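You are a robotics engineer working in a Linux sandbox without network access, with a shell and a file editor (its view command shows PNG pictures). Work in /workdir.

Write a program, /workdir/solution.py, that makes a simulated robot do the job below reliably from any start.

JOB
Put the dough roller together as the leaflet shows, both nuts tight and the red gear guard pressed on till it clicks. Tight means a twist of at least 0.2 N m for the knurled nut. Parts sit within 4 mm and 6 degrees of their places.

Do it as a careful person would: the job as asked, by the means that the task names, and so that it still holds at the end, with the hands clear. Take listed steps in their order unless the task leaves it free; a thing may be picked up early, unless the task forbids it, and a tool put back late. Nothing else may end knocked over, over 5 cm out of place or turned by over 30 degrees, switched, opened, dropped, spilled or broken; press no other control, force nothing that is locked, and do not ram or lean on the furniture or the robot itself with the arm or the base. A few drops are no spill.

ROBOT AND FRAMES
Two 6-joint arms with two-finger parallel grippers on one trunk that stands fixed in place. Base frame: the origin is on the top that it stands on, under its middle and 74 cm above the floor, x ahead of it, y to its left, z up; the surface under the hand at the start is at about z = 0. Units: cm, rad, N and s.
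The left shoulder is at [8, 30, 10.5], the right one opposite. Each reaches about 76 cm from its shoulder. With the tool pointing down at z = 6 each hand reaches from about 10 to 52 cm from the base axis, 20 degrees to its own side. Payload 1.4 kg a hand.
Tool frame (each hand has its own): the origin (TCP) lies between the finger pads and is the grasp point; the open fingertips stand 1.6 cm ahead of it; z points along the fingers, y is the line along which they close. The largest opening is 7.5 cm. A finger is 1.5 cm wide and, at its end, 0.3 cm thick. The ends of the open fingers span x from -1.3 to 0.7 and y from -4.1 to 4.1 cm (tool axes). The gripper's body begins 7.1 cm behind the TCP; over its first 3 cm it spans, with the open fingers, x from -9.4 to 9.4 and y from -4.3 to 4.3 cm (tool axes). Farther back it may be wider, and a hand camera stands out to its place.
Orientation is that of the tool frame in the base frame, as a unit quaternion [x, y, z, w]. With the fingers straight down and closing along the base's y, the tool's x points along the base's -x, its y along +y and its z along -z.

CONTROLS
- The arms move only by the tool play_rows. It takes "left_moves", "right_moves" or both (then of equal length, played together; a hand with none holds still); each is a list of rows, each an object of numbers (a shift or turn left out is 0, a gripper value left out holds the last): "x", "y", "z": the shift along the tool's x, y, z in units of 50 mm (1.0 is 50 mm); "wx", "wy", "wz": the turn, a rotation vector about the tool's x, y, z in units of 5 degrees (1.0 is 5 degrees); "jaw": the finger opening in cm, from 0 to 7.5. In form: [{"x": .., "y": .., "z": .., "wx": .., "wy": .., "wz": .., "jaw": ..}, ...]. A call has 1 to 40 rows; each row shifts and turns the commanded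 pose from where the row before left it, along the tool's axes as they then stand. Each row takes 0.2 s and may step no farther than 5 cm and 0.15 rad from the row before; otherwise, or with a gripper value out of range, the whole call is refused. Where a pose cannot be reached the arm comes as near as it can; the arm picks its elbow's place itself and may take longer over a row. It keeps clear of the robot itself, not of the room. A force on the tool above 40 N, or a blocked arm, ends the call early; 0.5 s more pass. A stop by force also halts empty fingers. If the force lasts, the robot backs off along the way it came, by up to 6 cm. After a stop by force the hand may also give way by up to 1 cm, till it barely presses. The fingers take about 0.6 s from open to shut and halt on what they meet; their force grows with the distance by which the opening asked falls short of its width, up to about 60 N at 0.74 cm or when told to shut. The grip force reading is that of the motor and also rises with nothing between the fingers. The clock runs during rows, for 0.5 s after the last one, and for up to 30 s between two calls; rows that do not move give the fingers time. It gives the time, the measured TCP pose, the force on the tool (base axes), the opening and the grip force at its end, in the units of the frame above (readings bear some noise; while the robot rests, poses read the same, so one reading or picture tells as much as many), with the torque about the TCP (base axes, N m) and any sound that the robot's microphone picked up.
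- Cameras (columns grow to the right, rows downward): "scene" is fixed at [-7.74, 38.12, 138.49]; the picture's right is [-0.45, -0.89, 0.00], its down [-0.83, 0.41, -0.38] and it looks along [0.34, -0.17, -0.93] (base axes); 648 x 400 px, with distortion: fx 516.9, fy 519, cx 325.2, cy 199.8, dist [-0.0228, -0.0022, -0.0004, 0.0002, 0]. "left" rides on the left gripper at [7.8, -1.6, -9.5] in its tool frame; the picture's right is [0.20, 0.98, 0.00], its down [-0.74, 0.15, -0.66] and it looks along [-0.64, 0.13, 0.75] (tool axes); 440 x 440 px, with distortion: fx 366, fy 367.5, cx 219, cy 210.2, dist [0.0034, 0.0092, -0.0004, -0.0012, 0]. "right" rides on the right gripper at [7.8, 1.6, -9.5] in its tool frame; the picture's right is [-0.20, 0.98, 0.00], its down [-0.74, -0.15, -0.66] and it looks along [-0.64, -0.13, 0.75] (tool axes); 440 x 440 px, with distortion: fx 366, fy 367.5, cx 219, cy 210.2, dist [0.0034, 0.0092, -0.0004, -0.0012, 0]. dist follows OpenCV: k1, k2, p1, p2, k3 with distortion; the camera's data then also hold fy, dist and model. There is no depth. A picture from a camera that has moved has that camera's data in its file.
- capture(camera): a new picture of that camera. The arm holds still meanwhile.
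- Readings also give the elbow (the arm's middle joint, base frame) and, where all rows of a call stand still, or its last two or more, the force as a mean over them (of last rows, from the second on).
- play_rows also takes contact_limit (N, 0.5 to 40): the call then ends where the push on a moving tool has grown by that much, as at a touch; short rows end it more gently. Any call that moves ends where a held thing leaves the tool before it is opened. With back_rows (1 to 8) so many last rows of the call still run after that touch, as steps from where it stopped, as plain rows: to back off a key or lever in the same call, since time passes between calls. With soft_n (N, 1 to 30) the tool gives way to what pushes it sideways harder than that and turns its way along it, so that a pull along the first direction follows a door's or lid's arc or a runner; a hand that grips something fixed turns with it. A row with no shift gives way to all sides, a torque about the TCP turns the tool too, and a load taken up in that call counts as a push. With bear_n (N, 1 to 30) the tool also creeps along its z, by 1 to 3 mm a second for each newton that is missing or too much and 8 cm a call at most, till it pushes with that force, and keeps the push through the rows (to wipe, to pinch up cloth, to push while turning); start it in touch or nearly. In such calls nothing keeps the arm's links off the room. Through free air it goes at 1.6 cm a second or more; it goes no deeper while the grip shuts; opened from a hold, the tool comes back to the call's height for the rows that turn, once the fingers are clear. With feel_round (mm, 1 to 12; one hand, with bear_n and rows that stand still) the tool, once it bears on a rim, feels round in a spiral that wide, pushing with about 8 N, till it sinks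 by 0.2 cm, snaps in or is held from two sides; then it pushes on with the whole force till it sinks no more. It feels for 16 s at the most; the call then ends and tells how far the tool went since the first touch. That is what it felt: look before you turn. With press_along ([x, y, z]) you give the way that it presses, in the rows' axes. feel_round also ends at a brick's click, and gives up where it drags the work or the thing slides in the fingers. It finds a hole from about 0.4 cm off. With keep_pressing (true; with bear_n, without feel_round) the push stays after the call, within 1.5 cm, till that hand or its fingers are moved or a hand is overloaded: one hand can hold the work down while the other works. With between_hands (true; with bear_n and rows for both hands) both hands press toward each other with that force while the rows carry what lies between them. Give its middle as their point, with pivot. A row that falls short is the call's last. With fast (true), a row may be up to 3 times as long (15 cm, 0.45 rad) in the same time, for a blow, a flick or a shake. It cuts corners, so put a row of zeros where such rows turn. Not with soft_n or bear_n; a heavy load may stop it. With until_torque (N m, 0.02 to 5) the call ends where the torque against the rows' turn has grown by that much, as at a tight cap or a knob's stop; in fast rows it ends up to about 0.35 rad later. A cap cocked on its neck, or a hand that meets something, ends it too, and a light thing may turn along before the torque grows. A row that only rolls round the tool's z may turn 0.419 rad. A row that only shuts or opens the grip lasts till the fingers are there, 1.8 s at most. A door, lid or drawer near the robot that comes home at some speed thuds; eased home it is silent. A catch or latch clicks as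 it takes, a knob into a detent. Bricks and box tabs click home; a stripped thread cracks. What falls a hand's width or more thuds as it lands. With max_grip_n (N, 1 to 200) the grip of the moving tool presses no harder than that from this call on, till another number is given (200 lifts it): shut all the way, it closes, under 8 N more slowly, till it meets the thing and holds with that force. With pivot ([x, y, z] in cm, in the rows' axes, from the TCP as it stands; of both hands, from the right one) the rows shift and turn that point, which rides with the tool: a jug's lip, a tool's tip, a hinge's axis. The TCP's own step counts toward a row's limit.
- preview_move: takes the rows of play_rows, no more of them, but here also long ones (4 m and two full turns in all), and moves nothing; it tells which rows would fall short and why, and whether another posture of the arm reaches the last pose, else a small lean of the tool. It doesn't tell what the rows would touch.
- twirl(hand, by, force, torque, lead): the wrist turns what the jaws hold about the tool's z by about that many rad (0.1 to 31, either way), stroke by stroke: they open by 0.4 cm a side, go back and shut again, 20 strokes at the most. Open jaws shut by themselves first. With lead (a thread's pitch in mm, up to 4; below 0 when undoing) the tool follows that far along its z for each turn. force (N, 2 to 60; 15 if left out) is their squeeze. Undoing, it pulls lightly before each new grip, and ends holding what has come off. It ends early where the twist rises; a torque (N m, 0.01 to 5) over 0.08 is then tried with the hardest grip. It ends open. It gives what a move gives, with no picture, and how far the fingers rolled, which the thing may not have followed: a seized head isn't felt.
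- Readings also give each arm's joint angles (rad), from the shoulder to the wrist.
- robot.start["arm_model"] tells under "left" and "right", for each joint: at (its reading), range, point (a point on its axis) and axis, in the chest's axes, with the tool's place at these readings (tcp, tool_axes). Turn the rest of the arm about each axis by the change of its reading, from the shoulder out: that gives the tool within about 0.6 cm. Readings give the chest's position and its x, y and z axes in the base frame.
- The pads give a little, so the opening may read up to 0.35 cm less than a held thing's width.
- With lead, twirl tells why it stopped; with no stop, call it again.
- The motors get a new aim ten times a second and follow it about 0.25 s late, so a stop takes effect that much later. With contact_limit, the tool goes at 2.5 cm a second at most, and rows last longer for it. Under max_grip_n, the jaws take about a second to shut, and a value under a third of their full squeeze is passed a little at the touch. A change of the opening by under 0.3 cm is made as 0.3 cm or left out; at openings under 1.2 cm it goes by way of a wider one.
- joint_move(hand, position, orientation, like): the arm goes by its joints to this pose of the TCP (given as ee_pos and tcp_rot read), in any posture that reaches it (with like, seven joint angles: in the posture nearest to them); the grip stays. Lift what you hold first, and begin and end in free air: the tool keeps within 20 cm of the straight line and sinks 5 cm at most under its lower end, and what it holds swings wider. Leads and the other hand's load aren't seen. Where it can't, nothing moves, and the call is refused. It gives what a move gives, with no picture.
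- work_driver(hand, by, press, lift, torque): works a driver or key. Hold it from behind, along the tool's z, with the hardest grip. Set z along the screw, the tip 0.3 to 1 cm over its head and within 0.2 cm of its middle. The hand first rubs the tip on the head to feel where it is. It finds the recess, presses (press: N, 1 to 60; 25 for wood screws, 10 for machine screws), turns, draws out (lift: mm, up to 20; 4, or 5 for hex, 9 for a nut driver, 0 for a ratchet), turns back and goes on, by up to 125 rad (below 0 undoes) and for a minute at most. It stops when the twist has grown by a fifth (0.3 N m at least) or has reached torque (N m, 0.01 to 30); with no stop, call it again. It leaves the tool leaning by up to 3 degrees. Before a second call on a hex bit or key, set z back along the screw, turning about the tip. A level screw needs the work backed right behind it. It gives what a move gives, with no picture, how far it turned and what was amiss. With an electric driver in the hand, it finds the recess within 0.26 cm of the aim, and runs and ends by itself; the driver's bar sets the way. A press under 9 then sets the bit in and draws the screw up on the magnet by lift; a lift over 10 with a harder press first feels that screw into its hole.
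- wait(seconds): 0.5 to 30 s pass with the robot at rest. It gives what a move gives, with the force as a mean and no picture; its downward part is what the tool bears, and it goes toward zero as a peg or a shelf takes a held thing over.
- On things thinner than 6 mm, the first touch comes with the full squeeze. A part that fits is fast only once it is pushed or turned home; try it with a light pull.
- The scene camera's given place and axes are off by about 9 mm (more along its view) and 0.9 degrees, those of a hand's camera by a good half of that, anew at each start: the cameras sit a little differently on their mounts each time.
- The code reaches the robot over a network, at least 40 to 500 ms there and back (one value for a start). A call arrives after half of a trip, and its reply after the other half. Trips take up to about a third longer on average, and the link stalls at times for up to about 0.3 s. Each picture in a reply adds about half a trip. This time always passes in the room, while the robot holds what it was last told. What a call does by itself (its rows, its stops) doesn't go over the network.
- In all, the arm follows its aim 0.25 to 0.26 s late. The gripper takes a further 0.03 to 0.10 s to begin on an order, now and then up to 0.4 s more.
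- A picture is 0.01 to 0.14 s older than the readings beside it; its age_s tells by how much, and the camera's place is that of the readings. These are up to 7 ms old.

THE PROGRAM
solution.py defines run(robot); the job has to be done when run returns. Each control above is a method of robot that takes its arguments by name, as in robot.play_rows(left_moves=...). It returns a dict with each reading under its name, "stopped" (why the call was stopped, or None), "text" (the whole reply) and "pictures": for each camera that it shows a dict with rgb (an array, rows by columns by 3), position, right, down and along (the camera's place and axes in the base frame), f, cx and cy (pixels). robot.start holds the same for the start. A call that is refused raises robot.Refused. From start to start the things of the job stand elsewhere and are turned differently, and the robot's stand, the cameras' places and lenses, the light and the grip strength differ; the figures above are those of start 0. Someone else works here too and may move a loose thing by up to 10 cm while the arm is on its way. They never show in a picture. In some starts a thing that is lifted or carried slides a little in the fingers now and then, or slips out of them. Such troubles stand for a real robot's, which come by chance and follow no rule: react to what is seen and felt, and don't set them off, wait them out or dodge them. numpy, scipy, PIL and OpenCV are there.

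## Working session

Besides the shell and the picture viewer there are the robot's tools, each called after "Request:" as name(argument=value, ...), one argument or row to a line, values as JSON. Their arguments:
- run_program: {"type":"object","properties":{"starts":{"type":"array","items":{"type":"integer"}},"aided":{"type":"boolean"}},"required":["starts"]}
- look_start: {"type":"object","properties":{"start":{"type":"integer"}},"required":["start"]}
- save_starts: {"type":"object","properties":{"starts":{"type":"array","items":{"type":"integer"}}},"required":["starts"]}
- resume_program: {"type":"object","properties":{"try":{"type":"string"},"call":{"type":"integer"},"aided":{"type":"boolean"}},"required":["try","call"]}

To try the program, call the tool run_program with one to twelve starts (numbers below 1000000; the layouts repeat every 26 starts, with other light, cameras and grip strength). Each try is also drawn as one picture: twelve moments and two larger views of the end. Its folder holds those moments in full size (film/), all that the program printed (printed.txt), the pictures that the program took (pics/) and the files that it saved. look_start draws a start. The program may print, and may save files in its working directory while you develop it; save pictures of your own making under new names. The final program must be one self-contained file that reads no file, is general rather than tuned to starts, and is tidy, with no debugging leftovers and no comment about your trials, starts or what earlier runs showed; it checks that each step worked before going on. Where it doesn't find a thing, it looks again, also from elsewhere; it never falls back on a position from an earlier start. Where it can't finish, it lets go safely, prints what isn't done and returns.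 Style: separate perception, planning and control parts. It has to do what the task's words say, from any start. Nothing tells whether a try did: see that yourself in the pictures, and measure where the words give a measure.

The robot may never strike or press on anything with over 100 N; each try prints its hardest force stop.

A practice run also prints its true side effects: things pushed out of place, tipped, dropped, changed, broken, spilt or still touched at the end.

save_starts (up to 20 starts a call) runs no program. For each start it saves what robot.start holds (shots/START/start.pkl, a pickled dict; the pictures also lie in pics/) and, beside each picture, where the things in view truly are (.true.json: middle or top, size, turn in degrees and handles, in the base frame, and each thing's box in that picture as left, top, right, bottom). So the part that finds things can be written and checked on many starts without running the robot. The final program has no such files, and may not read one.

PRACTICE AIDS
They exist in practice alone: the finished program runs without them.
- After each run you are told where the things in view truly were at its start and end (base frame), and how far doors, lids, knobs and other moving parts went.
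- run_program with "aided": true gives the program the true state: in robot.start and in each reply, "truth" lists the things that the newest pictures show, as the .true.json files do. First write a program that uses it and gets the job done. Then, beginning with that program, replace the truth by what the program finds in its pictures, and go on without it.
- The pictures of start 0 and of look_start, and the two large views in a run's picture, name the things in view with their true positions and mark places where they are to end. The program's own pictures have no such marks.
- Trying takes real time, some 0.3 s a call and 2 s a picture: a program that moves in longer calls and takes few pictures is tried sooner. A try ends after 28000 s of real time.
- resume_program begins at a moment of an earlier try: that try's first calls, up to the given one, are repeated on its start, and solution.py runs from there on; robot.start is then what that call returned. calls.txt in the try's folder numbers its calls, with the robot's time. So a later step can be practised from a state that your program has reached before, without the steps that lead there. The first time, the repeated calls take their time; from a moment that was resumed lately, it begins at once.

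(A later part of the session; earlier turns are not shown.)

```bash
cd /workdir; cat src/i_grips.py
```

```text
# ======================================================================================
# Planning: grips, and stops on the table where no single grip will do
# ======================================================================================

APPROACH = 3.2
TIGHT_GAP, EASY_GAP = 0.8, 1.8


def backed_off(T, distance=APPROACH):
    """The tool drawn back upward, along the faces of the fingers."""
    return shifted(T, distance * unit(UP - T[2, 1] * T[:3, 1]))


def opened(width, gap):
    return min(FULL_OPENING, width + gap)


@functools.lru_cache(20)
def turning_grips(kind):
    """Those of a kind's turning grips in which it stays clear of the palm and the camera."""
    return [grip for grip in kind.turning if all(
        kind.shape.depth(apply(grip.pose, hand_skin(side, round(opened(grip.width, EASY_GAP), 1), 0.9))).min() > 0.3 for side in SIDES)]


@dataclass(eq=False)
class Hop:
    """One carry of a thing, toward a step's seat or to it: the thing's pose before and after, as the grip takes it,
    and the cost of all the carries that it needs."""
    thing: Thing
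    step: Step
    side: str
    grip: Grip
    start: np.ndarray
    goal: np.ndarray
    final: bool
    cost: float


class GripPlanner:
    """Finds the cheapest chain of carries that brings a thing to a step's seat. The places of a chain are where the
    thing is, its seat, and stops on the table. Each has a pose in which the thing is taken and one in which it is left;
    they differ where it is left aslant, to settle by itself."""

    START, SEAT = 0, 1
    TAKE, LEAVE = 0, 1
    HOP_COST, DEAD_END = 2.5, 100.0

    def __init__(self, world, thing, step, dislike=lambda side, grip: 0, must_stop=False):
        self.world, self.thing, self.step, self.kind = world, thing, step, thing.kind
        to_come = world.due_before(self.kind)
        self.must_stop = must_stop or bool(to_come)
        self.upright = self.kind.is_upright(thing.pose)
        self.grips = [(side, grip) for side in SIDES for grip in self.kind.grips + ([] if self.upright else turning_grips(self.kind))]
        self.grips += [(side, Grip(inv(hold.pose), hold.width, 0.0)) for side, hold in world.holds.items() if hold and hold.thing is thing]
        self.dislike = np.array([self.HOP_COST + grip.cost + dislike(side, grip) for side, grip in self.grips])
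        self.now = self.surroundings()
        self.later = self.surroundings(to_come=to_come) if to_come else self.now
        self.twins, self.checked = np.array(self.kind.twins), set()
        self.seat_way = [world.frame.pose[:3, :3] @ shift for shift in step.way]
        self.places = np.array([[thing.pose] * 2, [world.frame.pose @ step.seat] * 2])
        self.costs = np.full((2, 2, len(self.grips), len(self.twins)), np.inf)
        self.costs[self.SEAT, self.LEAVE] = self.reach_costs(self.places[1:, 0], self.seat_way)[0]
        if world.is_held(thing):
            self.costs[self.START, self.TAKE, -1, 0] = 0
            self.checked.add((self.START, self.TAKE, len(self.grips) - 1, 0))
        else:
            self.costs[self.START, self.TAKE] = self.reach_costs(self.places[:1, 0], [APPROACH * UP], min(0, thing.lowest))[0]

    def surroundings(self, without=(), to_come=()):
        return {side: Surroundings(self.world, side, [self.thing, *without], True, to_come) for side in SIDES}

    def reach_costs(self, poses, way, floor=0.0):
        """For each of the thing's poses, each grip and each twin, how awkward it is for the arm; infinite if impossible."""
        tools = poses[:, None, None] @ (self.twins[None] @ np.array([grip.pose for _, grip in self.grips])[:, None])
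        costs = np.full(tools.shape[:3], np.inf)
        for side in SIDES:
            out = np.linalg.norm(tools[..., :2, 3] - shoulder(side)[:2], axis=-1)
            likely = np.array([name == side for name, _ in self.grips])[:, None] & (tools[..., 2, 2] < 0.1) & (out < 72)
            T = tools[likely]
            low = [(T[:, 2, :3] @ points.T).min(-1) + T[:, 2, 3] - floor for points in (hand_outline(side), fingers(3.0).corners)]
            likely[likely] = (low[0] > 0.3) & (low[1] > -0.3)
            T = tools[likely]
            postures = np.array([postures_near(self.world, side, T, SLIGHT_LEAN / 2)]
                                + [postures_near(self.world, side, pose(shift) @ T) for shift in way])
            room, stretched = leeway(postures).min(0), np.maximum(0, 40 * DEG - postures[0, :, 2]) / (20 * DEG)
            cost = np.interp(room, (0.02, 0.07, 0.2), (2.5, 0.6, 0)) + 2 * T[:, 2, 1] ** 2 + stretched ** 2
            costs[likely] = np.where(room > LEAST_LEEWAY, cost + (np.maximum(0, np.abs(out[likely] - 30) - 10) / 20) ** 2, np.inf)
        return costs

    def room(self, around, place, action, index, twin):
        """How much room the hand has to spare when it takes or leaves the thing at a place, and the cost of its being little."""
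        side, grip = self.grips[index]
        T = self.places[place, action] @ self.twins[twin] @ grip.pose
        tools = [T, backed_off(T, APPROACH / 2), backed_off(T)]
        if place == self.SEAT:
            tools = [T] + [shifted(T, share * shift) for shift in self.seat_way for share in (0.5, 1)]
        postures, opening = postures_near(self.world, side, np.array(tools)), opened(grip.width, TIGHT_GAP)
        own = around[side].own_gaps(postures, opening).min() if leeway(postures).min() > 0 else -np.inf
        if own < -0.6:
            return own, np.inf
        room = around[side].thing_gaps(postures, opening, 0.35, loaded=False, floor=-np.inf).min() - (0.08 if place == self.SEAT else 0.15)
        return min(own, room), np.inf if room < 0 else 4 * max(0, 1.2 - own, 1.2 - 3 * own) + 4 * max(0, 0.4 - room) * (place != self.SEAT)

    def room_to_take(self, around, enough):
        """The most room that any grip has where the thing lies, up to what is enough."""
        best, costs = -np.inf, self.costs[self.START, self.TAKE] + self.dislike[:, None]
        for flat in np.argsort(costs, None)[:np.isfinite(costs).sum()]:
            best = max(best, self.room(around, self.START, self.TAKE, *np.unravel_index(flat, costs.shape))[0])
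            if best >= enough:
                return enough
        return best

    def add_stops(self, count):
        """Adds free places on the table at which the thing can be put down and gripped anew."""
        random, shape, spots = np.random.default_rng(len(self.places)), self.kind.shape, self.world.spots
        rests = self.kind.rests[:1] if self.upright else self.kind.rests[:1] * 3 + self.kind.rests
        slants = [np.eye(3)] + ([] if self.upright or shape.radius > 5 else [turn(s * 15 * DEG) for turn in (rot_x, rot_y) for s in BOTH])
        pairs = np.array([[rest] + lying(shape, slant @ rest[:3, :3]) for rest in rests for slant in slants])
        off_robot = np.min([np.linalg.norm((spots - foot)[:, :2], axis=1) for foot in (*map(shoulder, SIDES), 0)], 0)
        spots = spots[(depth_within(self.world.outline, spots) > shape.radius + 5) & (off_robot > shape.radius + 14)]
        stops = np.array([flat_pose(*spot[:2], random.uniform(-np.pi, np.pi)) @ pairs[random.integers(len(pairs))]
                          for spot in spots[random.integers(len(spots), size=4 * count)]])
        stops = stops[self.later['left'].space.gaps(placed(part_skin(self.kind, 1.5), stops[:, 0])) >= 2.5][:count]
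        if len(stops):
            take = self.reach_costs(stops[:, self.TAKE], [APPROACH * UP])
            leave = self.reach_costs(stops[:, self.LEAVE], [APPROACH * UP]) if len(slants) > 1 else take
            way = sum(np.linalg.norm(stops[:, 0, :2, 3] - end[:2, 3], axis=1) for end in self.places[:2, 0]) / 100
            self.places = np.vstack([self.places, stops])
            self.costs = np.vstack([self.costs, np.stack([take, leave + way[:, None, None]], 1)])

    def cheapest(self, costs):
        """The cheapest chain, clear or not, as its cost and its carries (grip, from place, to place). One that does
        not get to the seat costs DEAD_END more."""
        take, leave = costs[:, self.TAKE] + self.dislike, costs[:, self.LEAVE]
        onward = [self.DEAD_END * (np.arange(len(take)) != self.SEAT)]
        for _ in range(3):
            onward.append(np.minimum(onward[-1], (take + (leave + onward[-1][:, None]).min(0)).min(1)))
        place, total, chain = self.START, None, []
        for ahead in onward[::-1]:
            options = take[place] + leave + ahead[:, None]
            if self.must_stop and not chain:
                options[self.SEAT] = np.inf
            to, index = np.unravel_index(options.argmin(), options.shape)
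            chain.append((index, place, to))
            place, total = to, total or options.min()
            if to == self.SEAT or total >= self.DEAD_END:
                break
        return total, chain

    def first_hop(self):
        """The first carry of the cheapest chain for which the hand has room throughout."""
        least = self.costs.min(-1)
        while True:
            total, chain = self.cheapest(least)
            if not np.isfinite(total):
                return None
            uses = [(place, action, index, self.costs[place, action, index].argmin())
                    for index, *places in chain for action, place in enumerate(places)]
            for use in uses:
                extra = 0 if use in self.checked else self.room(self.now if use[0] == self.START else self.later, *use)[1]
                self.checked.add(use)
                if extra:
                    self.costs[use] += extra
                    least[use[:3]] = self.costs[use[:3]].min()
                    break
            else:
                start, goal = (self.places[place, action] @ self.twins[twin] for place, action, _, twin in uses[:2])
                return Hop(self.thing, self.step, *self.grips[uses[0][2]], start, goal, uses[1][0] == self.SEAT, total)


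def best_hop(planners):
    """The best first carry that any of the planners finds, looking for stops on the table only if they are needed."""
    for count, good_enough in ((0, 2 * GripPlanner.HOP_COST + 0.8), (200, 12.0), (600, np.inf)):
        for planner in planners if count else ():
            planner.add_stops(count)
        hop = min(filter(None, (planner.first_hop() for planner in planners)), key=lambda hop: hop.cost, default=None)
        if hop and hop.cost < good_enough:
            break
    return hop


def about_to_be_shut_in(world):
    """A loose part that can be gripped now, but hardly once the parts that come before it are on the frame."""
    for thing in world.loose():
        if np.linalg.norm(thing.middle - world.frame.middle) < 30 and world.due_before(thing.kind):
            planner = GripPlanner(world, thing, world.open_steps(thing.kind)[0])
            later = planner.room_to_take(planner.later, 0.4)
            if later < 0.4 and planner.room_to_take(planner.now, 0.6) > max(0, later + 0.1):
                return thing
    return None


def crowding(world, thing):
    """A loose part that leaves the hand no room to grip the thing."""
    planner = GripPlanner(world, thing, world.open_steps(thing.kind)[0])
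    near = [other for other in world.loose() if other is not thing and np.linalg.norm(other.middle - thing.middle) < 20]
    near.sort(key=lambda other: np.linalg.norm(other.middle - thing.middle))
    return next((other for other in near if planner.room_to_take(planner.surroundings([other]), 0.1) > 0), None)


def has_room(world, side, T, without=()):
    """Whether the hand, as far open as it now is, can be at the tool pose T."""
    gap = Surroundings(world, side, without, alone=True).space.gaps(apply(T, hand_skin(side, round(world.openings[side], 1), 0.35)))
    return gap > -0.15 and leeway(postures_near(world, side, T[None], 2 * SLIGHT_LEAN))[0] > 0


def widest_opening(world, side, thing, T, width):
    """How far the fingers may be open on their way down to the tool pose T."""
    postures = postures_near(world, side, np.array([T, backed_off(T, APPROACH / 2)]))
    around = Surroundings(world, side, [thing], alone=True)
    for gap in (EASY_GAP, (EASY_GAP + TIGHT_GAP) / 2):
        if leeway(postures).min() > 0 and around.gaps(postures, opened(width, gap), 0.35, floor=-1).min() > 0.3 \
                and around.own_gaps(postures, opened(width, gap)).min() > 1:
            return opened(width, gap)
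    return opened(width, TIGHT_GAP)


def lifted_gaps(thing, others, heights):
    """How far a thing stays from others when it is lifted by each of the heights."""
    poses = [shifted(thing.pose, UP * height) for height in heights]
    return Space([other.bulk for other in others if other is not thing]).gaps(placed(part_skin(thing.kind, 0.5), poses))


def lying_on(world, thing):
    """A loose part that would come along or fall if the thing were lifted."""
    return next((other for other in world.loose() if lifted_gaps(thing, [other], np.arange(0.7, 4, 0.3)).min() < -0.12), None)


def lift_to_clear(world, thing):
    """How far a thing has to be lifted straight up to be free of the frame and all else."""
    heights = np.arange(APPROACH - 0.3, 10)
    return heights[(lifted_gaps(thing, world.things, heights) > 0.35).argmax()]


def circling(world, side, nut, T, place):
    """The tool's poses round a nut's axis, clockwise from T, and at which of them the arm can be."""
    tools = np.array([turned(T, place, a) for a in np.arange(60) * -6 * DEG])
    postures = world.calibration.posture(side, tools)
    fine = leeway(postures) > 0.05
    if fine.any():
        around = Surroundings(world, side, [nut], alone=True)
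        opening = opened(NUT_WIDTH, TIGHT_GAP)
        fine[fine] = (around.gaps(postures[fine], opening, 0.5, loaded=False) > 0.15) & (around.own_gaps(postures[fine], opening) > 0.8)
    return tools, fine


def longest_stroke(world, side, nut):
    """The tool's poses, counted from the nut's place, for the longest clockwise stroke that a grip allows."""
    best, best_score, place = [], -np.inf, nut.pose[:3, 3]
    for grip in NUT.grips:
        tools, fine = circling(world, side, nut, pose(place) @ grip.pose, place)
        for first in np.flatnonzero(fine & ~np.roll(fine, 1)):
            count = np.roll(fine, -first).argmin()
            if count - 2 * grip.cost > best_score:
                best, best_score = pose(-place) @ np.roll(tools, -first, 0)[:count], count - 2 * grip.cost
    return best
```

```bash
cd /workdir; cat src/j_arms.py src/k_scout.py
```

```text
# ======================================================================================
# Control: moving the arms
# ======================================================================================

OUT_OF_REACH = 'out of reach'


def row_for(step):
    return dict(zip(('x', 'y', 'z', 'wx', 'wy', 'wz'), map(float, np.r_[step[:3] / 5, step[3:] / (5 * DEG)])))


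def rows_between(A, B):
    shift, turn = distance(A, B)
    poses = [blend(A, B, t) for t in np.linspace(0, 1, int(max(shift / 4.8, turn / 0.145)) + 2)]
    return [row_for(step_to(a, b)) for a, b in zip(poses, poses[1:])]


def paced(count):
    """Shares of a way of `count` full steps, with shorter steps at both ends."""
    rows = int(np.ceil(count)) + 3
    steps = np.minimum(np.minimum(np.arange(1, rows + 1), np.arange(rows, 0, -1)), 3.0)
    return np.cumsum(steps) / steps.sum()


class Arms:
    """Moves the arms. Every move starts from the measured pose, so an error left by one is made good by the next."""

    def __init__(self, robot, world):
        self.robot, self.world, self.read, self.asked, self.forces, self.sounds = robot, world, {}, {}, {}, ''
        self.take(robot.start)

    def take(self, reply):
        self.sounds += str(reply.get('heard') or '')
        for side in SIDES:
            self.world.openings[side], self.forces[side] = reply[side + '_opening'], np.array(reply[side + '_contact_force'])
            self.world.postures[side] = np.delete(reply[side + '_joint angles'], 2)
            self.note(side, pose(reply[side + '_ee_pos'], Rotation.from_quat(reply[side + '_tcp_rot']).as_matrix()))

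    def note(self, side, read):
        """Takes in the tool's pose as it reads, which tells the joint angles more finely than their own readings do."""
        self.read[side], posture = read, posture_for(side, read)
        if np.abs(posture - self.world.postures[side]).max() < 0.05:
            self.world.postures[side] = posture
        self.world.refresh()

    def send(self, side, rows, **options):
        try:
            reply = self.robot.play_rows(**{side + '_moves': rows}, **options)
        except self.robot.Refused as refusal:
            raise Setback('a move was refused: %s' % refusal)
        self.take(reply)
        hold = self.world.holds[side]
        if hold and self.world.openings[side] < min(0.4 * hold.width, 0.5):
            self.world.drop(side)
            raise Lost('the %s slipped out of the fingers' % hold.thing.kind.name)
        return reply

    def play(self, side, poses, jaw=None, pressing=False, **options):
        """Takes the tool through poses, given as they are to read. Returns why it stopped early, if it did.
        After `pressing`, the next move starts from the last pose asked."""
        start = self.asked.pop(side, self.read[side])
        rows = [row for a, b in zip([start] + poses, poses) for row in rows_between(a, b)]
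        if jaw is not None:
            rows[0]['jaw'] = float(jaw)
        for k in range(0, len(rows), 40):
            reply = self.send(side, rows[k:k + 40], **options)
            if reply['stopped']:
                return reply['stopped']
            if any(OUT_OF_REACH in key for key in reply):
                return OUT_OF_REACH
        if pressing:
            self.asked[side] = poses[-1]
        return None

    def set_jaw(self, side, opening, **options):
        self.send(side, [{'jaw': float(opening)}, {}], **options)

    def shut_on(self, side, width, squeeze=200):
        """Shuts the fingers. Returns whether they have met something of this width."""
        self.set_jaw(side, 0, max_grip_n=squeeze)
        return max(width - 0.55, 0.4 * width) < self.world.openings[side] < width + 0.3

    def follow(self, side, postures, jaw=None):
        """Goes along straight lines in joint space."""
        poses = []
        for a, b in zip([self.world.postures[side], *postures], postures):
            tools = tool_at(side, np.linspace(a, b, 9))
            shift, turn = 8 * np.max([distance(*pair) for pair in zip(tools, tools[1:])], 0)
            poses += list(tool_at(side, a + paced(max(shift / 3.5, turn / 0.13))[:, None] * (b - a)))
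        return self.play(side, poses, jaw)

    def is_at(self, side, posture):
        shift, turn = distance(self.read[side], tool_at(side, posture))
        return shift < 1.5 and turn < 4 * DEG

    def travel(self, side, goal, jaw=None):
        """Goes to a posture by a free path. The jaws move on the way if there is room at its start, or else at its end."""
        if goal is None:
            raise Setback('the %s arm does not reach' % side)
        world = self.world
        early = jaw if jaw and Surroundings(world, side).gaps(world.postures[side][None], FULL_OPENING)[0] > 1.5 else None
        for _ in range(3):
            stopped = self.follow(side, find_path(world, side, goal, early or world.openings[side]), early)
            if stopped and stopped != OUT_OF_REACH:
                raise Setback('the %s arm was stopped: %s' % (side, stopped))
            if self.is_at(side, goal):
                if jaw and abs(world.openings[side] - jaw) > 0.3:
                    self.set_jaw(side, jaw)
                return
        raise Setback('the %s arm fell short' % side)

    def travel_to(self, side, T, jaw=None):
        self.travel(side, eased(self.world, side, T), jaw)

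    def park(self, side, outward=65 * DEG):
        goal = parking(self.world, side, outward)
        if not self.is_at(side, goal):
            self.travel(side, goal)

    def reading_for(self, side, T):
        posture = self.world.calibration.posture(side, T)
        if leeway(posture) < -0.04:
            raise Setback('the %s arm does not reach' % side)
        return tool_at(side, posture)

    def glide(self, side, T, pace=1.5, **options):
        """Goes to a true pose in a straight line, by `pace` cm a row at most."""
        start, goal = self.read[side], self.reading_for(side, T)
        shift, turn = distance(start, goal)
        count = int(max(shift / pace, turn / 0.07)) + 1
        return self.play(side, [blend(start, goal, (k + 1) / count) for k in range(count)], **options)

    def settle(self, side, T, limit=None):
        """Goes to a pose, by feel if a limit is given, and again while friction leaves the tool off it. Returns the miss."""
        for _ in range(3):
            free = self.feel_to(side, T, limit) if limit else not self.glide(side, T)
            miss = distance(self.world.tool(side), T)[0]
            if miss < 0.35 or not free:
                break
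        return miss

    def reaches(self, side, T):
        return leeway(self.world.calibration.posture(side, T)) > 0.04

    def within_reach(self, side, T, about=None):
        """The tool pose T, leant where the arm would not reach it otherwise; if nothing helps, the pose that the tool has."""
        goal = eased(self.world, side, T, about)
        return self.world.tool(side) if goal is None else self.world.calibration.true_tool(side, goal)

    def rise(self, side, height):
        """Draws the tool back upward."""
        T = self.world.tool(side)
        self.through(side, [self.within_reach(side, backed_off(T, h)) for h in np.linspace(0, height, int(height / 1.2) + 2)[1:]])

    def through(self, side, poses, **options):
        return self.play(side, [self.reading_for(side, T) for T in poses], **options)

    def feel_to(self, side, T, limit, pace=0.5):
        """Glides until something stops the tool. The joints' friction can feign a touch, so it tries again while it gets on."""
        for attempt in range(5):
            before = self.world.tool(side)
            if not self.glide(side, T, pace, contact_limit=limit):
                return True
            if attempt and distance(before, self.world.tool(side))[0] < 0.2:
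                break
        return False

    def tap(self, side, T, way, depth, stir=0.0):
        """Shakes the joints' friction off just short of the pose T, then goes `depth` beyond it along a way. With `stir`
        it goes on in a spiral that wide, so that a part that has landed beside its hole finds it."""
        fading, share = np.linspace(0.9, 0, 10), np.linspace(0, 1, 21 if stir else 1)[1:]
        shifts = [(0, 0, -0.3)] * 2 + [(0.55 * f * np.cos(14 * f), 0.55 * f * np.sin(14 * f), -0.3) for f in fading]
        shifts += [(0, 0, z) for z in np.linspace(-0.3, depth, 8)[1:]]
        shifts += [(stir * min(1, 2 * s, 6 - 6 * s) * np.cos(18 * s), stir * min(1, 2 * s, 6 - 6 * s) * np.sin(18 * s), depth) for s in share]
        across, start = unit(np.cross(way, Y + Z)), self.reading_for(side, T)
        axes = np.array([across, np.cross(across, way), way])
        return self.play(side, [shifted(start, shift @ axes) for shift in np.array(shifts)], pressing=True)

    def press_to_click(self, side, most):
        """Presses down harder and harder, up to a force, and keeps the tool from drifting aside. Returns whether it clicked."""
        start, self.sounds = self.read[side], ''
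        for _ in range(10):
            drift = ((self.read[side] - start)[:3, 3] * [1, 1, 0]).clip(-0.3, 0.3)
            stopped = self.play(side, [shifted(self.asked.get(side, self.read[side]), -0.6 * UP - 0.6 * drift)], pressing=True)
            if 'snap' in self.sounds or 'click' in self.sounds:
                return True
            if stopped or self.forces[side][2] > most:
                break
        return False

    def unload(self, side):
        """Stops pressing, and stays where the tool is."""
        if side in self.asked:
            self.play(side, [self.read[side]])


# ======================================================================================
# Control: looking for things
# ======================================================================================

SURVEY_ANGLES = (65 * DEG, 20 * DEG, 105 * DEG)


def sits(step, off):
    """Whether a part with this pose in its seat's axes is in its place. A nut may be anywhere on its stud, and for
    the guard its click is the finer proof."""
    corners, scale = step.kind.shape.corners, 2.5 if step.kind is GUARD else 1
    moved = apply(off, corners) - corners - UP * np.clip(off[2, 3], 0, STUD_TOP - step.seat[2, 3]) * (step.kind is NUT)
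    return np.linalg.norm(moved.mean(0)) < 0.45 * scale and np.linalg.norm(moved, axis=1).max() < 0.75 * scale


class Scout:
    """Moves the arms so that the cameras show what is needed. One arm works at a time, while the other is parked."""

    def __init__(self, world, arms, sight):
        self.world, self.arms, self.sight, self.overview = world, arms, sight, sight.overview
        self.working, self.searched = None, collections.defaultdict(collections.Counter)

    def stand_back(self, outward=SURVEY_ANGLES[0]):
        for side in sorted(SIDES, key=lambda side: side != self.working):
            self.arms.park(side, outward)

    def take_stock(self):
        self.sight.overlook()
        self.overview.take_stock()

    def survey(self):
        """Finds what is on the table, moving the arms out of the fixed camera's way."""
        self.overview.take_stock()
        for side in SIDES:
            self.arms.rise(side, max(0, 20 - self.world.tool(side)[2, 3]))
        for angle in SURVEY_ANGLES:
            self.stand_back(angle)
            self.world.things.clear()
            self.take_stock()
            if not any(kind.grips or kind is FRAME for kind in self.world.missing()):
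                break

    def view(self, points, sides, used=(), near=None):
        """Brings the camera of one of these arms to where it shows some points, away from the postures used before.
        Returns that arm's side, or None."""
        world, least = self.world, max(19, 1.3 * np.linalg.norm(np.ptp(points, axis=0)))
        options = [(side, least + np.array(more)) for side in sides for more in ((0, 10), (10, 25))] + [(side, (45, 75)) for side in sides]
        for side, ranges in options:
            close_to = near if near is not None and side == sides[0] else world.postures[side]
            posture = viewpoint(world, side, self.sight.mounts[side], points, ranges, used, close_to)
            if posture is not None:
                self.arms.park(other_side(side))
                self.working = side
                self.arms.travel(side, posture, FULL_OPENING)
                return side
        return None

    def views(self, points, sides, count, near=None):
        """Goes to one view of some points after the other, and yields the side of the arm that has it."""
        used = []
        while len(used) < count and (side := self.view(points, sides, used, near)):
            used.append(self.world.postures[side])
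            yield side

    def nearer_first(self, point):
        return sorted(SIDES, key=lambda side: np.linalg.norm(point - shoulder(side)))

    def take_over(self, side):
        """Lets an arm work. The first time, it looks at the frame from a few places to learn how its readings are off."""
        self.arms.park(other_side(side))
        self.working, calibration = side, self.world.calibration
        for _ in () if calibration.count(side) else self.views(self.world.frame.middle[None], [side], 7):
            self.sight.frame_in(self.sight.look(side))
            if calibration.count(side) >= 3:
                break

    def inspect(self, thing, hop):
        """Measures a loose part closely, from near the grip that is planned, until a view bears out what was thought before."""
        side, seen = hop.side if hop else self.nearer_first(thing.middle)[0], []
        self.take_over(side)
        near = eased(self.world, side, backed_off(hop.start @ hop.grip.pose, 7)) if hop else None
        for count, viewer in enumerate(self.views(thing.extent, [side, other_side(side)], 3, near)):
            T = self.sight.recognise_around(viewer, thing)
            if T is not None:
                seen.append(thing.pose)
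                thing.pose, thing.exact = T, True
            if T is not None and any(thing.kind.lie_alike(T, earlier) for earlier in seen) or count and not seen:
                break
        if not seen:
            self.overview.refuted.append(thing)
            self.overview.forget(thing)
            self.world.lose(thing)
            raise Lost('the %s is not where it was' % thing.kind.name)

    def confirm(self, side, step):
        """Checks that the part that has just been let go sits in its place."""
        thing, seen = self.world.seated[step], None
        for _ in itertools.chain([side], self.views(thing.extent, [side], 2)):
            off = self.sight.off_seat(side, step, thing)
            if off is not None:
                if sits(step, off):
                    return
                seen = off
        self.world.unseat(step)
        if seen is None:
            self.world.lose(thing)
            raise Lost('the %s is not to be seen on the frame' % thing.kind.name)
        thing.pose = self.world.seat(step) @ seen
        raise Setback('the %s does not sit in its place' % thing.kind.name)

    def find(self, kind):
        """Sees to it that a loose thing of this kind is known: by the fixed camera if it can, or else by the hands' cameras."""
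        for angle in SURVEY_ANGLES:
            if not self.world.loose(kind):
                self.stand_back(angle)
                self.take_stock()
        if not self.world.loose(kind) and not self.hunt(kind):
            self.overview.refuted.clear()
            raise Setback('no %s is to be found' % kind.name)

    def found_seated(self, step):
        """Looks whether a part that has gone astray has ended up in its place after all."""
        world, thing = self.world, Thing(step.kind, self.world.seat(step))
        for side in self.views(thing.extent, self.nearer_first(thing.middle), 2):
            off = self.sight.off_seat(side, step, thing, 0.5)
            if off is not None:
                thing.pose = world.seat(step) @ off
                world.things.append(thing)
                if sits(step, off) and step.kind is not GUARD:
                    world.set_in(step, thing)
                return True
        return False

    def hunt(self, kind):
        """Looks over the table with the hands' cameras: first where the fixed one cannot see, and where the part was lost."""
        world, spots = self.world, self.world.spots
        doubt = np.where(self.overview.shows(spots), 0.1, 1.0)
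        if kind in world.strayed:
            near_frame = world.frame and np.linalg.norm((world.strayed[kind] - world.frame.middle)[:2]) < 14
            if near_frame and any(self.found_seated(step) for step in world.open_steps(kind)):
                return True
            doubt *= 1 + 20 * np.exp(-np.linalg.norm((spots - world.strayed[kind])[:, :2], axis=1) / 8)
        close, searched = cKDTree(spots).query_ball_point(spots, 7), self.searched[kind]
        for _ in range(8):
            left = doubt * 0.2 ** np.array([searched[tuple(spot)] for spot in spots])
            target = np.argmax([left[some].sum() for some in close])
            searched.update(map(tuple, spots[close[target]]))
            if side := self.view(spots[target][None], self.nearer_first(spots[target])):
                searched.update(map(tuple, spots[self.sight.search_with(side)]))
                if world.loose(kind):
                    searched.clear()
                    return True
        return False
```

```bash
cd /workdir; cat src/l_handler.py src/m_job.py
```

```text
# ======================================================================================
# Control: handling the parts
# ======================================================================================

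SEATED, ASTRAY = 0.42, 0.7
NUT_SQUEEZE, NUT_TWIST = 40, 0.33
CLIP_FORCE = 24


class Handler:
    """Picks parts up, puts them down, fits them to the frame and makes them fast."""

    def __init__(self, world, arms, sight):
        self.world, self.arms, self.sight = world, arms, sight

    def pick(self, hop):
        world, arms, side, grip, thing = self.world, self.arms, hop.side, hop.grip, hop.thing
        thing.pose = hop.start
        opening = widest_opening(world, side, thing, thing.pose @ grip.pose, grip.width)
        arms.travel_to(side, backed_off(thing.pose @ grip.pose), opening)
        gone = self.sight.is_gone(side, thing)
        T, thing.exact = thing.pose @ grip.pose, False
        if gone or not has_room(world, side, T, [thing]):
            raise Setback('the %s is not where the hand expects it' % thing.kind.name)
        arms.settle(side, arms.within_reach(side, backed_off(T, APPROACH - 0.3)))
        if arms.settle(side, arms.within_reach(side, T), 12) > 0.6:
            raise Setback('the fingers do not get round the %s' % thing.kind.name)
        if not arms.shut_on(side, grip.width):
            arms.set_jaw(side, opening)
            raise Setback('the fingers missed the %s' % thing.kind.name)
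        self.sight.overview.forget(thing)
        play = step_to(world.tool(side), T) * [1, 0, 1, 0, 1, 0]
        world.holds[side], thing.exact = Hold(thing, nudged(np.eye(4), play) @ inv(grip.pose), grip.width), True
        self.lift(side)
        if not self.sight.held_in(self.sight.look(side)):
            raise Setback('the %s does not sit well between the fingers' % thing.kind.name)

    def lift(self, side):
        """Lifts the held part clear of everything. If it does not come, lets go of it where it is."""
        thing = self.world.holds[side].thing
        T = self.arms.within_reach(side, shifted(self.world.tool(side), UP * lift_to_clear(self.world, thing)))
        if not self.arms.feel_to(side, T, 20):
            self.let_go(side)
            raise Setback('the %s does not come up' % thing.kind.name)

    def let_go(self, side):
        """Opens the fingers and draws them up clear of the part."""
        self.arms.unload(side)
        hold, self.world.holds[side] = self.world.holds[side], None
        hold.thing.exact = False
        self.sight.overview.forget(hold.thing)
        self.arms.set_jaw(side, opened(hold.width, TIGHT_GAP))
        tips = apply(self.world.tool(side), fingers(3.0).corners)[:, 2].min()
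        self.arms.rise(side, np.clip(hold.thing.extent[:, 2].max() - tips + 1, 2.2, 8))

    def put_down(self, side, place):
        hold = self.world.holds[side]
        self.arms.travel_to(side, shifted(place @ inv(hold.pose), UP * APPROACH))
        self.sight.held_in(self.sight.look(side))
        self.arms.glide(side, self.arms.within_reach(side, shifted(place @ inv(hold.pose), UP * 0.8)))
        self.lower(side, 2.1)

    def lower(self, side, depth):
        """Lowers the held part until it bears on something, and lets go of it."""
        thing = self.world.holds[side].thing
        self.arms.feel_to(side, self.arms.within_reach(side, shifted(self.world.tool(side), -UP * depth)), 6, 0.25)
        self.world.strayed[thing.kind] = thing.middle
        self.let_go(side)

    def misplacement(self, side, place):
        """Looks at the held part and the frame. Returns how the part is off a place in the frame's axes, as a shift
        and an angle, and the tool's pose that puts it there."""
        picture, hold = self.sight.look(side), self.world.holds[side]
        self.sight.held_in(picture)
        frame = self.sight.frame_in(picture)
        T = self.arms.within_reach(side, frame @ place @ inv(hold.pose), (frame @ place)[:3, 3])
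        return (inv(frame) @ hold.thing.pose - place)[:3, 3], distance(self.world.tool(side), T)[1], T

    def line_up(self, side, place):
        """Brings the held part to a free place in the frame's axes. Returns the tool's pose for that."""
        for _ in range(4):
            shift, angle, T = self.misplacement(side, place)
            if np.linalg.norm(shift[:2]) < 0.3 and abs(shift[2]) < 0.5 and angle < 1.2 * DEG:
                break
            self.arms.glide(side, T)
        return T

    def insert(self, side, start, place, overshoot):
        """Moves the held part from a free place in the frame's axes into a narrow one. Friction leaves the hand off its aim
        by the same amount whenever it comes the same way, so the miss of one try is made good in the next."""
        world, arms, hold, aim = self.world, self.arms, self.world.holds[side], None
        lead = (start - place)[:3, 3]
        back, way = unit(lead), -world.frame.pose[:3, :3] @ unit(lead)
        for attempt in range(14):
            if aim is None:
                aim, length, held = self.line_up(side, start), np.linalg.norm(lead), hold.pose
            if not has_room(world, side, world.frame.pose @ place @ inv(hold.pose)):
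                raise Setback('the %s has shifted too far in the fingers' % hold.thing.kind.name)
            stir = 0.6 * (attempt % 3 == 2)
            arms.tap(side, aim, way, 1.15, stir)
            shift, angle, T = self.misplacement(side, place)
            if SEATED < shift @ back < length - 0.65 and np.linalg.norm(np.cross(shift, back)) < ASTRAY:
                arms.feel_to(side, shifted(T, way * overshoot), 8, 0.4)
                shift, angle, T = self.misplacement(side, place)
            left, (slid, swung) = shift @ back, distance(held, hold.pose)
            if np.linalg.norm(np.cross(shift, back)) > ASTRAY or left >= SEATED and (slid > 0.5 or swung > 3 * DEG):
                arms.feel_to(side, arms.within_reach(side, shifted(world.tool(side), way * (left - np.linalg.norm(lead)))), 15)
                aim = None
            elif left < SEATED:
                return
            elif left < length - 0.65:
                length = left + 0.4
                aim = arms.within_reach(side, shifted(T, -way * length))
            elif not stir:
                here, there = hold.thing.pose, shifted(T @ hold.pose, -way * left)
                aim = shifted(turned(aim, here[:3, 3], yaw_of(there @ inv(here))), (there - here)[:3, 3])
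        raise Setback('the %s does not go in' % hold.thing.kind.name)

    def clip_on(self, side, seat):
        """Sets the held part right over its clip and presses it down until it clicks."""
        hold, above = self.world.holds[side], shifted(seat, 0.35 * UP)
        aim = shifted(self.misplacement(side, above)[2], 0.35 * UP)
        for attempt in range(15):
            self.arms.tap(side, aim, -UP, 0.35)
            shift, angle, T = self.misplacement(side, above)
            if shift[2] > 0.8 or np.abs(shift[:2]).max() > ASTRAY:
                break
            aim = self.arms.within_reach(side, T @ inv(self.world.tool(side)) @ aim, hold.thing.pose[:3, 3])
            ready = np.abs(shift[:2]).max() < 0.13 and angle < 1.5 * DEG
            if (ready or attempt % 3 == 2) and self.arms.press_to_click(side, CLIP_FORCE + attempt // 2):
                return
        raise Setback('the %s does not click' % hold.thing.kind.name)

    def fit(self, hop):
        """Brings the held part along its way to its seat, and lets go of it there."""
        world, side, step, hold = self.world, hop.side, hop.step, self.world.holds[hop.side]
        seat = step.kind.twin_nearest(step.seat, inv(world.frame.pose) @ hop.goal)
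        entries = [world.frame.pose @ shifted(seat, step.way[0] + UP * extra) @ inv(hold.pose) for extra in (1.2, 0.7, 0.2)]
        self.arms.travel_to(side, next((T for T in entries if self.arms.reaches(side, T)), entries[-1]))
        passed = []
        try:
            for start, end in step.legs:
                passed.append(shifted(seat, start))
                self.insert(side, passed[-1], shifted(seat, end), 0.5 * (start is step.way[-1] and step.kind is not GUARD))
            if step.kind is NUT:
                self.start_thread(side, step)
            elif step.kind is GUARD:
                self.clip_on(side, seat)
        except Setback:
            for place in passed[::-1] if world.holds[side] else ():
                self.arms.feel_to(side, self.arms.within_reach(side, world.frame.pose @ place @ inv(hold.pose)), 15)
            raise
        world.set_in(step, hop.thing)
        self.let_go(side)

    def start_thread(self, side, step):
        """Gives the held nut, which sits on its stud's smooth tip, its first turn."""
        world = self.world
        tools, fine = circling(world, side, world.holds[side].thing, shifted(world.tool(side), -UP * 0.4), world.seat(step)[:3, 3])
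        self.arms.through(side, tools[:np.r_[True, fine[1:], False].argmin()], pressing=True)

    def tighten(self, side, step, stroke):
        """Turns a nut down, stroke by stroke, until it has reached its seat and its twist stops a stroke at once."""
        world, arms, nut, opening = self.world, self.arms, self.world.seated[step], opened(NUT_WIDTH, TIGHT_GAP + 0.2)
        arms.travel_to(side, backed_off(pose(nut.pose[:3, 3]) @ stroke[0], 2.2), opening)
        for _ in range(10 * 60 // len(stroke)):
            arms.glide(side, pose(nut.pose[:3, 3]) @ stroke[0])
            off = self.sight.off_seat(side, step, nut)
            if off is not None:
                world.slack[step] = np.clip(off[2, 3], 0, step.catch + 0.2)
            world.refresh()
            tools = pose(nut.pose[:3, 3]) @ stroke
            if not arms.shut_on(side, NUT_WIDTH, NUT_SQUEEZE):
                arms.set_jaw(side, opening, max_grip_n=200)
                world.lose(world.unseat(step))
                raise Lost('the nut is not on its stud')
            stopped = arms.through(side, tools[1:], until_torque=NUT_TWIST)
            reached = np.argmin([distance(T, world.tool(side))[1] for T in tools])
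            arms.set_jaw(side, opening, max_grip_n=200)
            if stopped and reached < 5 and world.slack[step] < 0.3:
                del world.slack[step]
                return arms.rise(side, APPROACH)
            arms.through(side, tools[reached::-1])
        raise Setback('the nut does not get tight')


# ======================================================================================
# The job
# ======================================================================================

class Job:
    """Works through the leaflet. After a setback it frees the hands, takes stock and goes on from what it then knows."""

    MOST_TRIES, MOST_SETBACKS = 80, 24

    def __init__(self, robot):
        self.world = World()
        self.arms = Arms(robot, self.world)
        self.sight = Sight(robot, self.world, self.arms)
        self.scout = Scout(self.world, self.arms, self.sight)
        self.handler = Handler(self.world, self.arms, self.sight)
        self.failed, self.setbacks = [], 0

    def steps_due(self):
        """What is left of the first stage that is not done."""
        return next(filter(None, ([step for step in stage if not self.world.is_done(step)] for stage in STAGES)), [])

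    def dislike(self, kind, side, grip):
        """A change of arms costs a little; a grip like one that has failed costs more."""
        alike = [distance(twin @ hop.grip.pose, grip.pose) for hop in self.failed if hop.thing.kind is kind and hop.side == side
                 for twin in kind.twins[:1]]
        return 0.8 * (side != self.scout.working) + sum(2.0 * np.exp(-shift - turn / (20 * DEG)) for shift, turn in alike)

    def plan(self, things, aside=False):
        return best_hop([GripPlanner(self.world, thing, step, functools.partial(self.dislike, thing.kind), aside)
                         for thing in things for step in self.world.open_steps(thing.kind)])

    def next_hop(self, kind):
        """The next carry toward putting a part of this kind on the frame, with that part or one in the way."""
        world, scout = self.world, self.scout
        thing = about_to_be_shut_in(world)
        if not thing:
            scout.find(kind)
        things, aside = [thing] if thing else world.loose(kind), False
        for _ in range(3):
            if not things:
                return None
            hop = self.plan(things, aside)
            thing = hop.thing if hop else min(things, key=lambda thing: thing.exact)
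            scout.inspect(thing, hop)
            hop = self.plan([thing], aside)
            in_the_way = lying_on(world, thing) or (None if hop else crowding(world, thing))
            if not in_the_way:
                if hop and (hop.cost < GripPlanner.DEAD_END or aside or thing.kind is not kind):
                    return hop
                break
            things, aside = [in_the_way], in_the_way.kind is not kind
        raise Setback('no way to bring the %s to its place' % thing.kind.name)

    def carry(self, hop):
        self.scout.take_over(hop.side)
        try:
            self.handler.pick(hop)
            if hop.final:
                self.handler.fit(hop)
                self.scout.confirm(hop.side, hop.step)
            else:
                self.handler.put_down(hop.side, hop.goal)
        except Setback as setback:
            if not isinstance(setback, Lost):
                self.failed.append(hop)
            raise

    def tighten(self, step):
        strokes = {side: longest_stroke(self.world, side, self.world.seated[step]) for side in SIDES}
        side = max(SIDES, key=lambda side: len(strokes[side]) * (1.5 if side == self.scout.working else 1))
        if len(strokes[side]) < 8:
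            raise Setback('no room to turn the nut')
        self.scout.take_over(side)
        self.handler.tighten(side, step, strokes[side])

    def advance(self):
        """Tightens one nut or carries one part."""
        steps = self.steps_due()
        if any(self.world.holds.values()):
            self.free_hands()
        self.scout.take_stock()
        self.scout.find(FRAME)
        for step in steps:
            if step in self.world.slack:
                return self.tighten(step)
        if hop := self.next_hop(steps[0].kind):
            self.carry(hop)

    def free_hands(self):
        """Puts down what is held, on a free spot if there is a way to one, and draws the arms back."""
        for side, hold in self.world.holds.items():
            if hold:
                try:
                    self.handler.lift(side)
                    hop = self.plan([hold.thing], aside=True)
                    if hop:
                        self.handler.put_down(side, hop.goal)
                finally:
                    if self.world.holds[side]:
                        self.handler.lower(side, hold.thing.lowest + 1)
            elif side == self.scout.working:
                self.arms.rise(side, APPROACH)
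        self.scout.stand_back()

    def attempt(self, action):
        """Returns whether the action went through. If it did not, the hands are freed for what comes next."""
        for first, doing in zip((True, False, False), (action, self.free_hands, self.free_hands)):
            try:
                doing()
                return first
            except Exception as trouble:
                print('Setback:', trouble)
                self.setbacks += first
        return False

    def run(self):
        any(self.attempt(self.scout.survey) for _ in range(3))
        for _ in range(self.MOST_TRIES):
            if self.steps_due() and self.setbacks < self.MOST_SETBACKS:
                self.attempt(self.advance)
        self.attempt(self.scout.stand_back)
        undone = [step.kind.name for stage in STAGES for step in stage if not self.world.is_done(step)]
        print('Not done: ' + ', '.join(undone) if undone else 'The dough roller is assembled.')


def run(robot):
    Job(robot).run()
```

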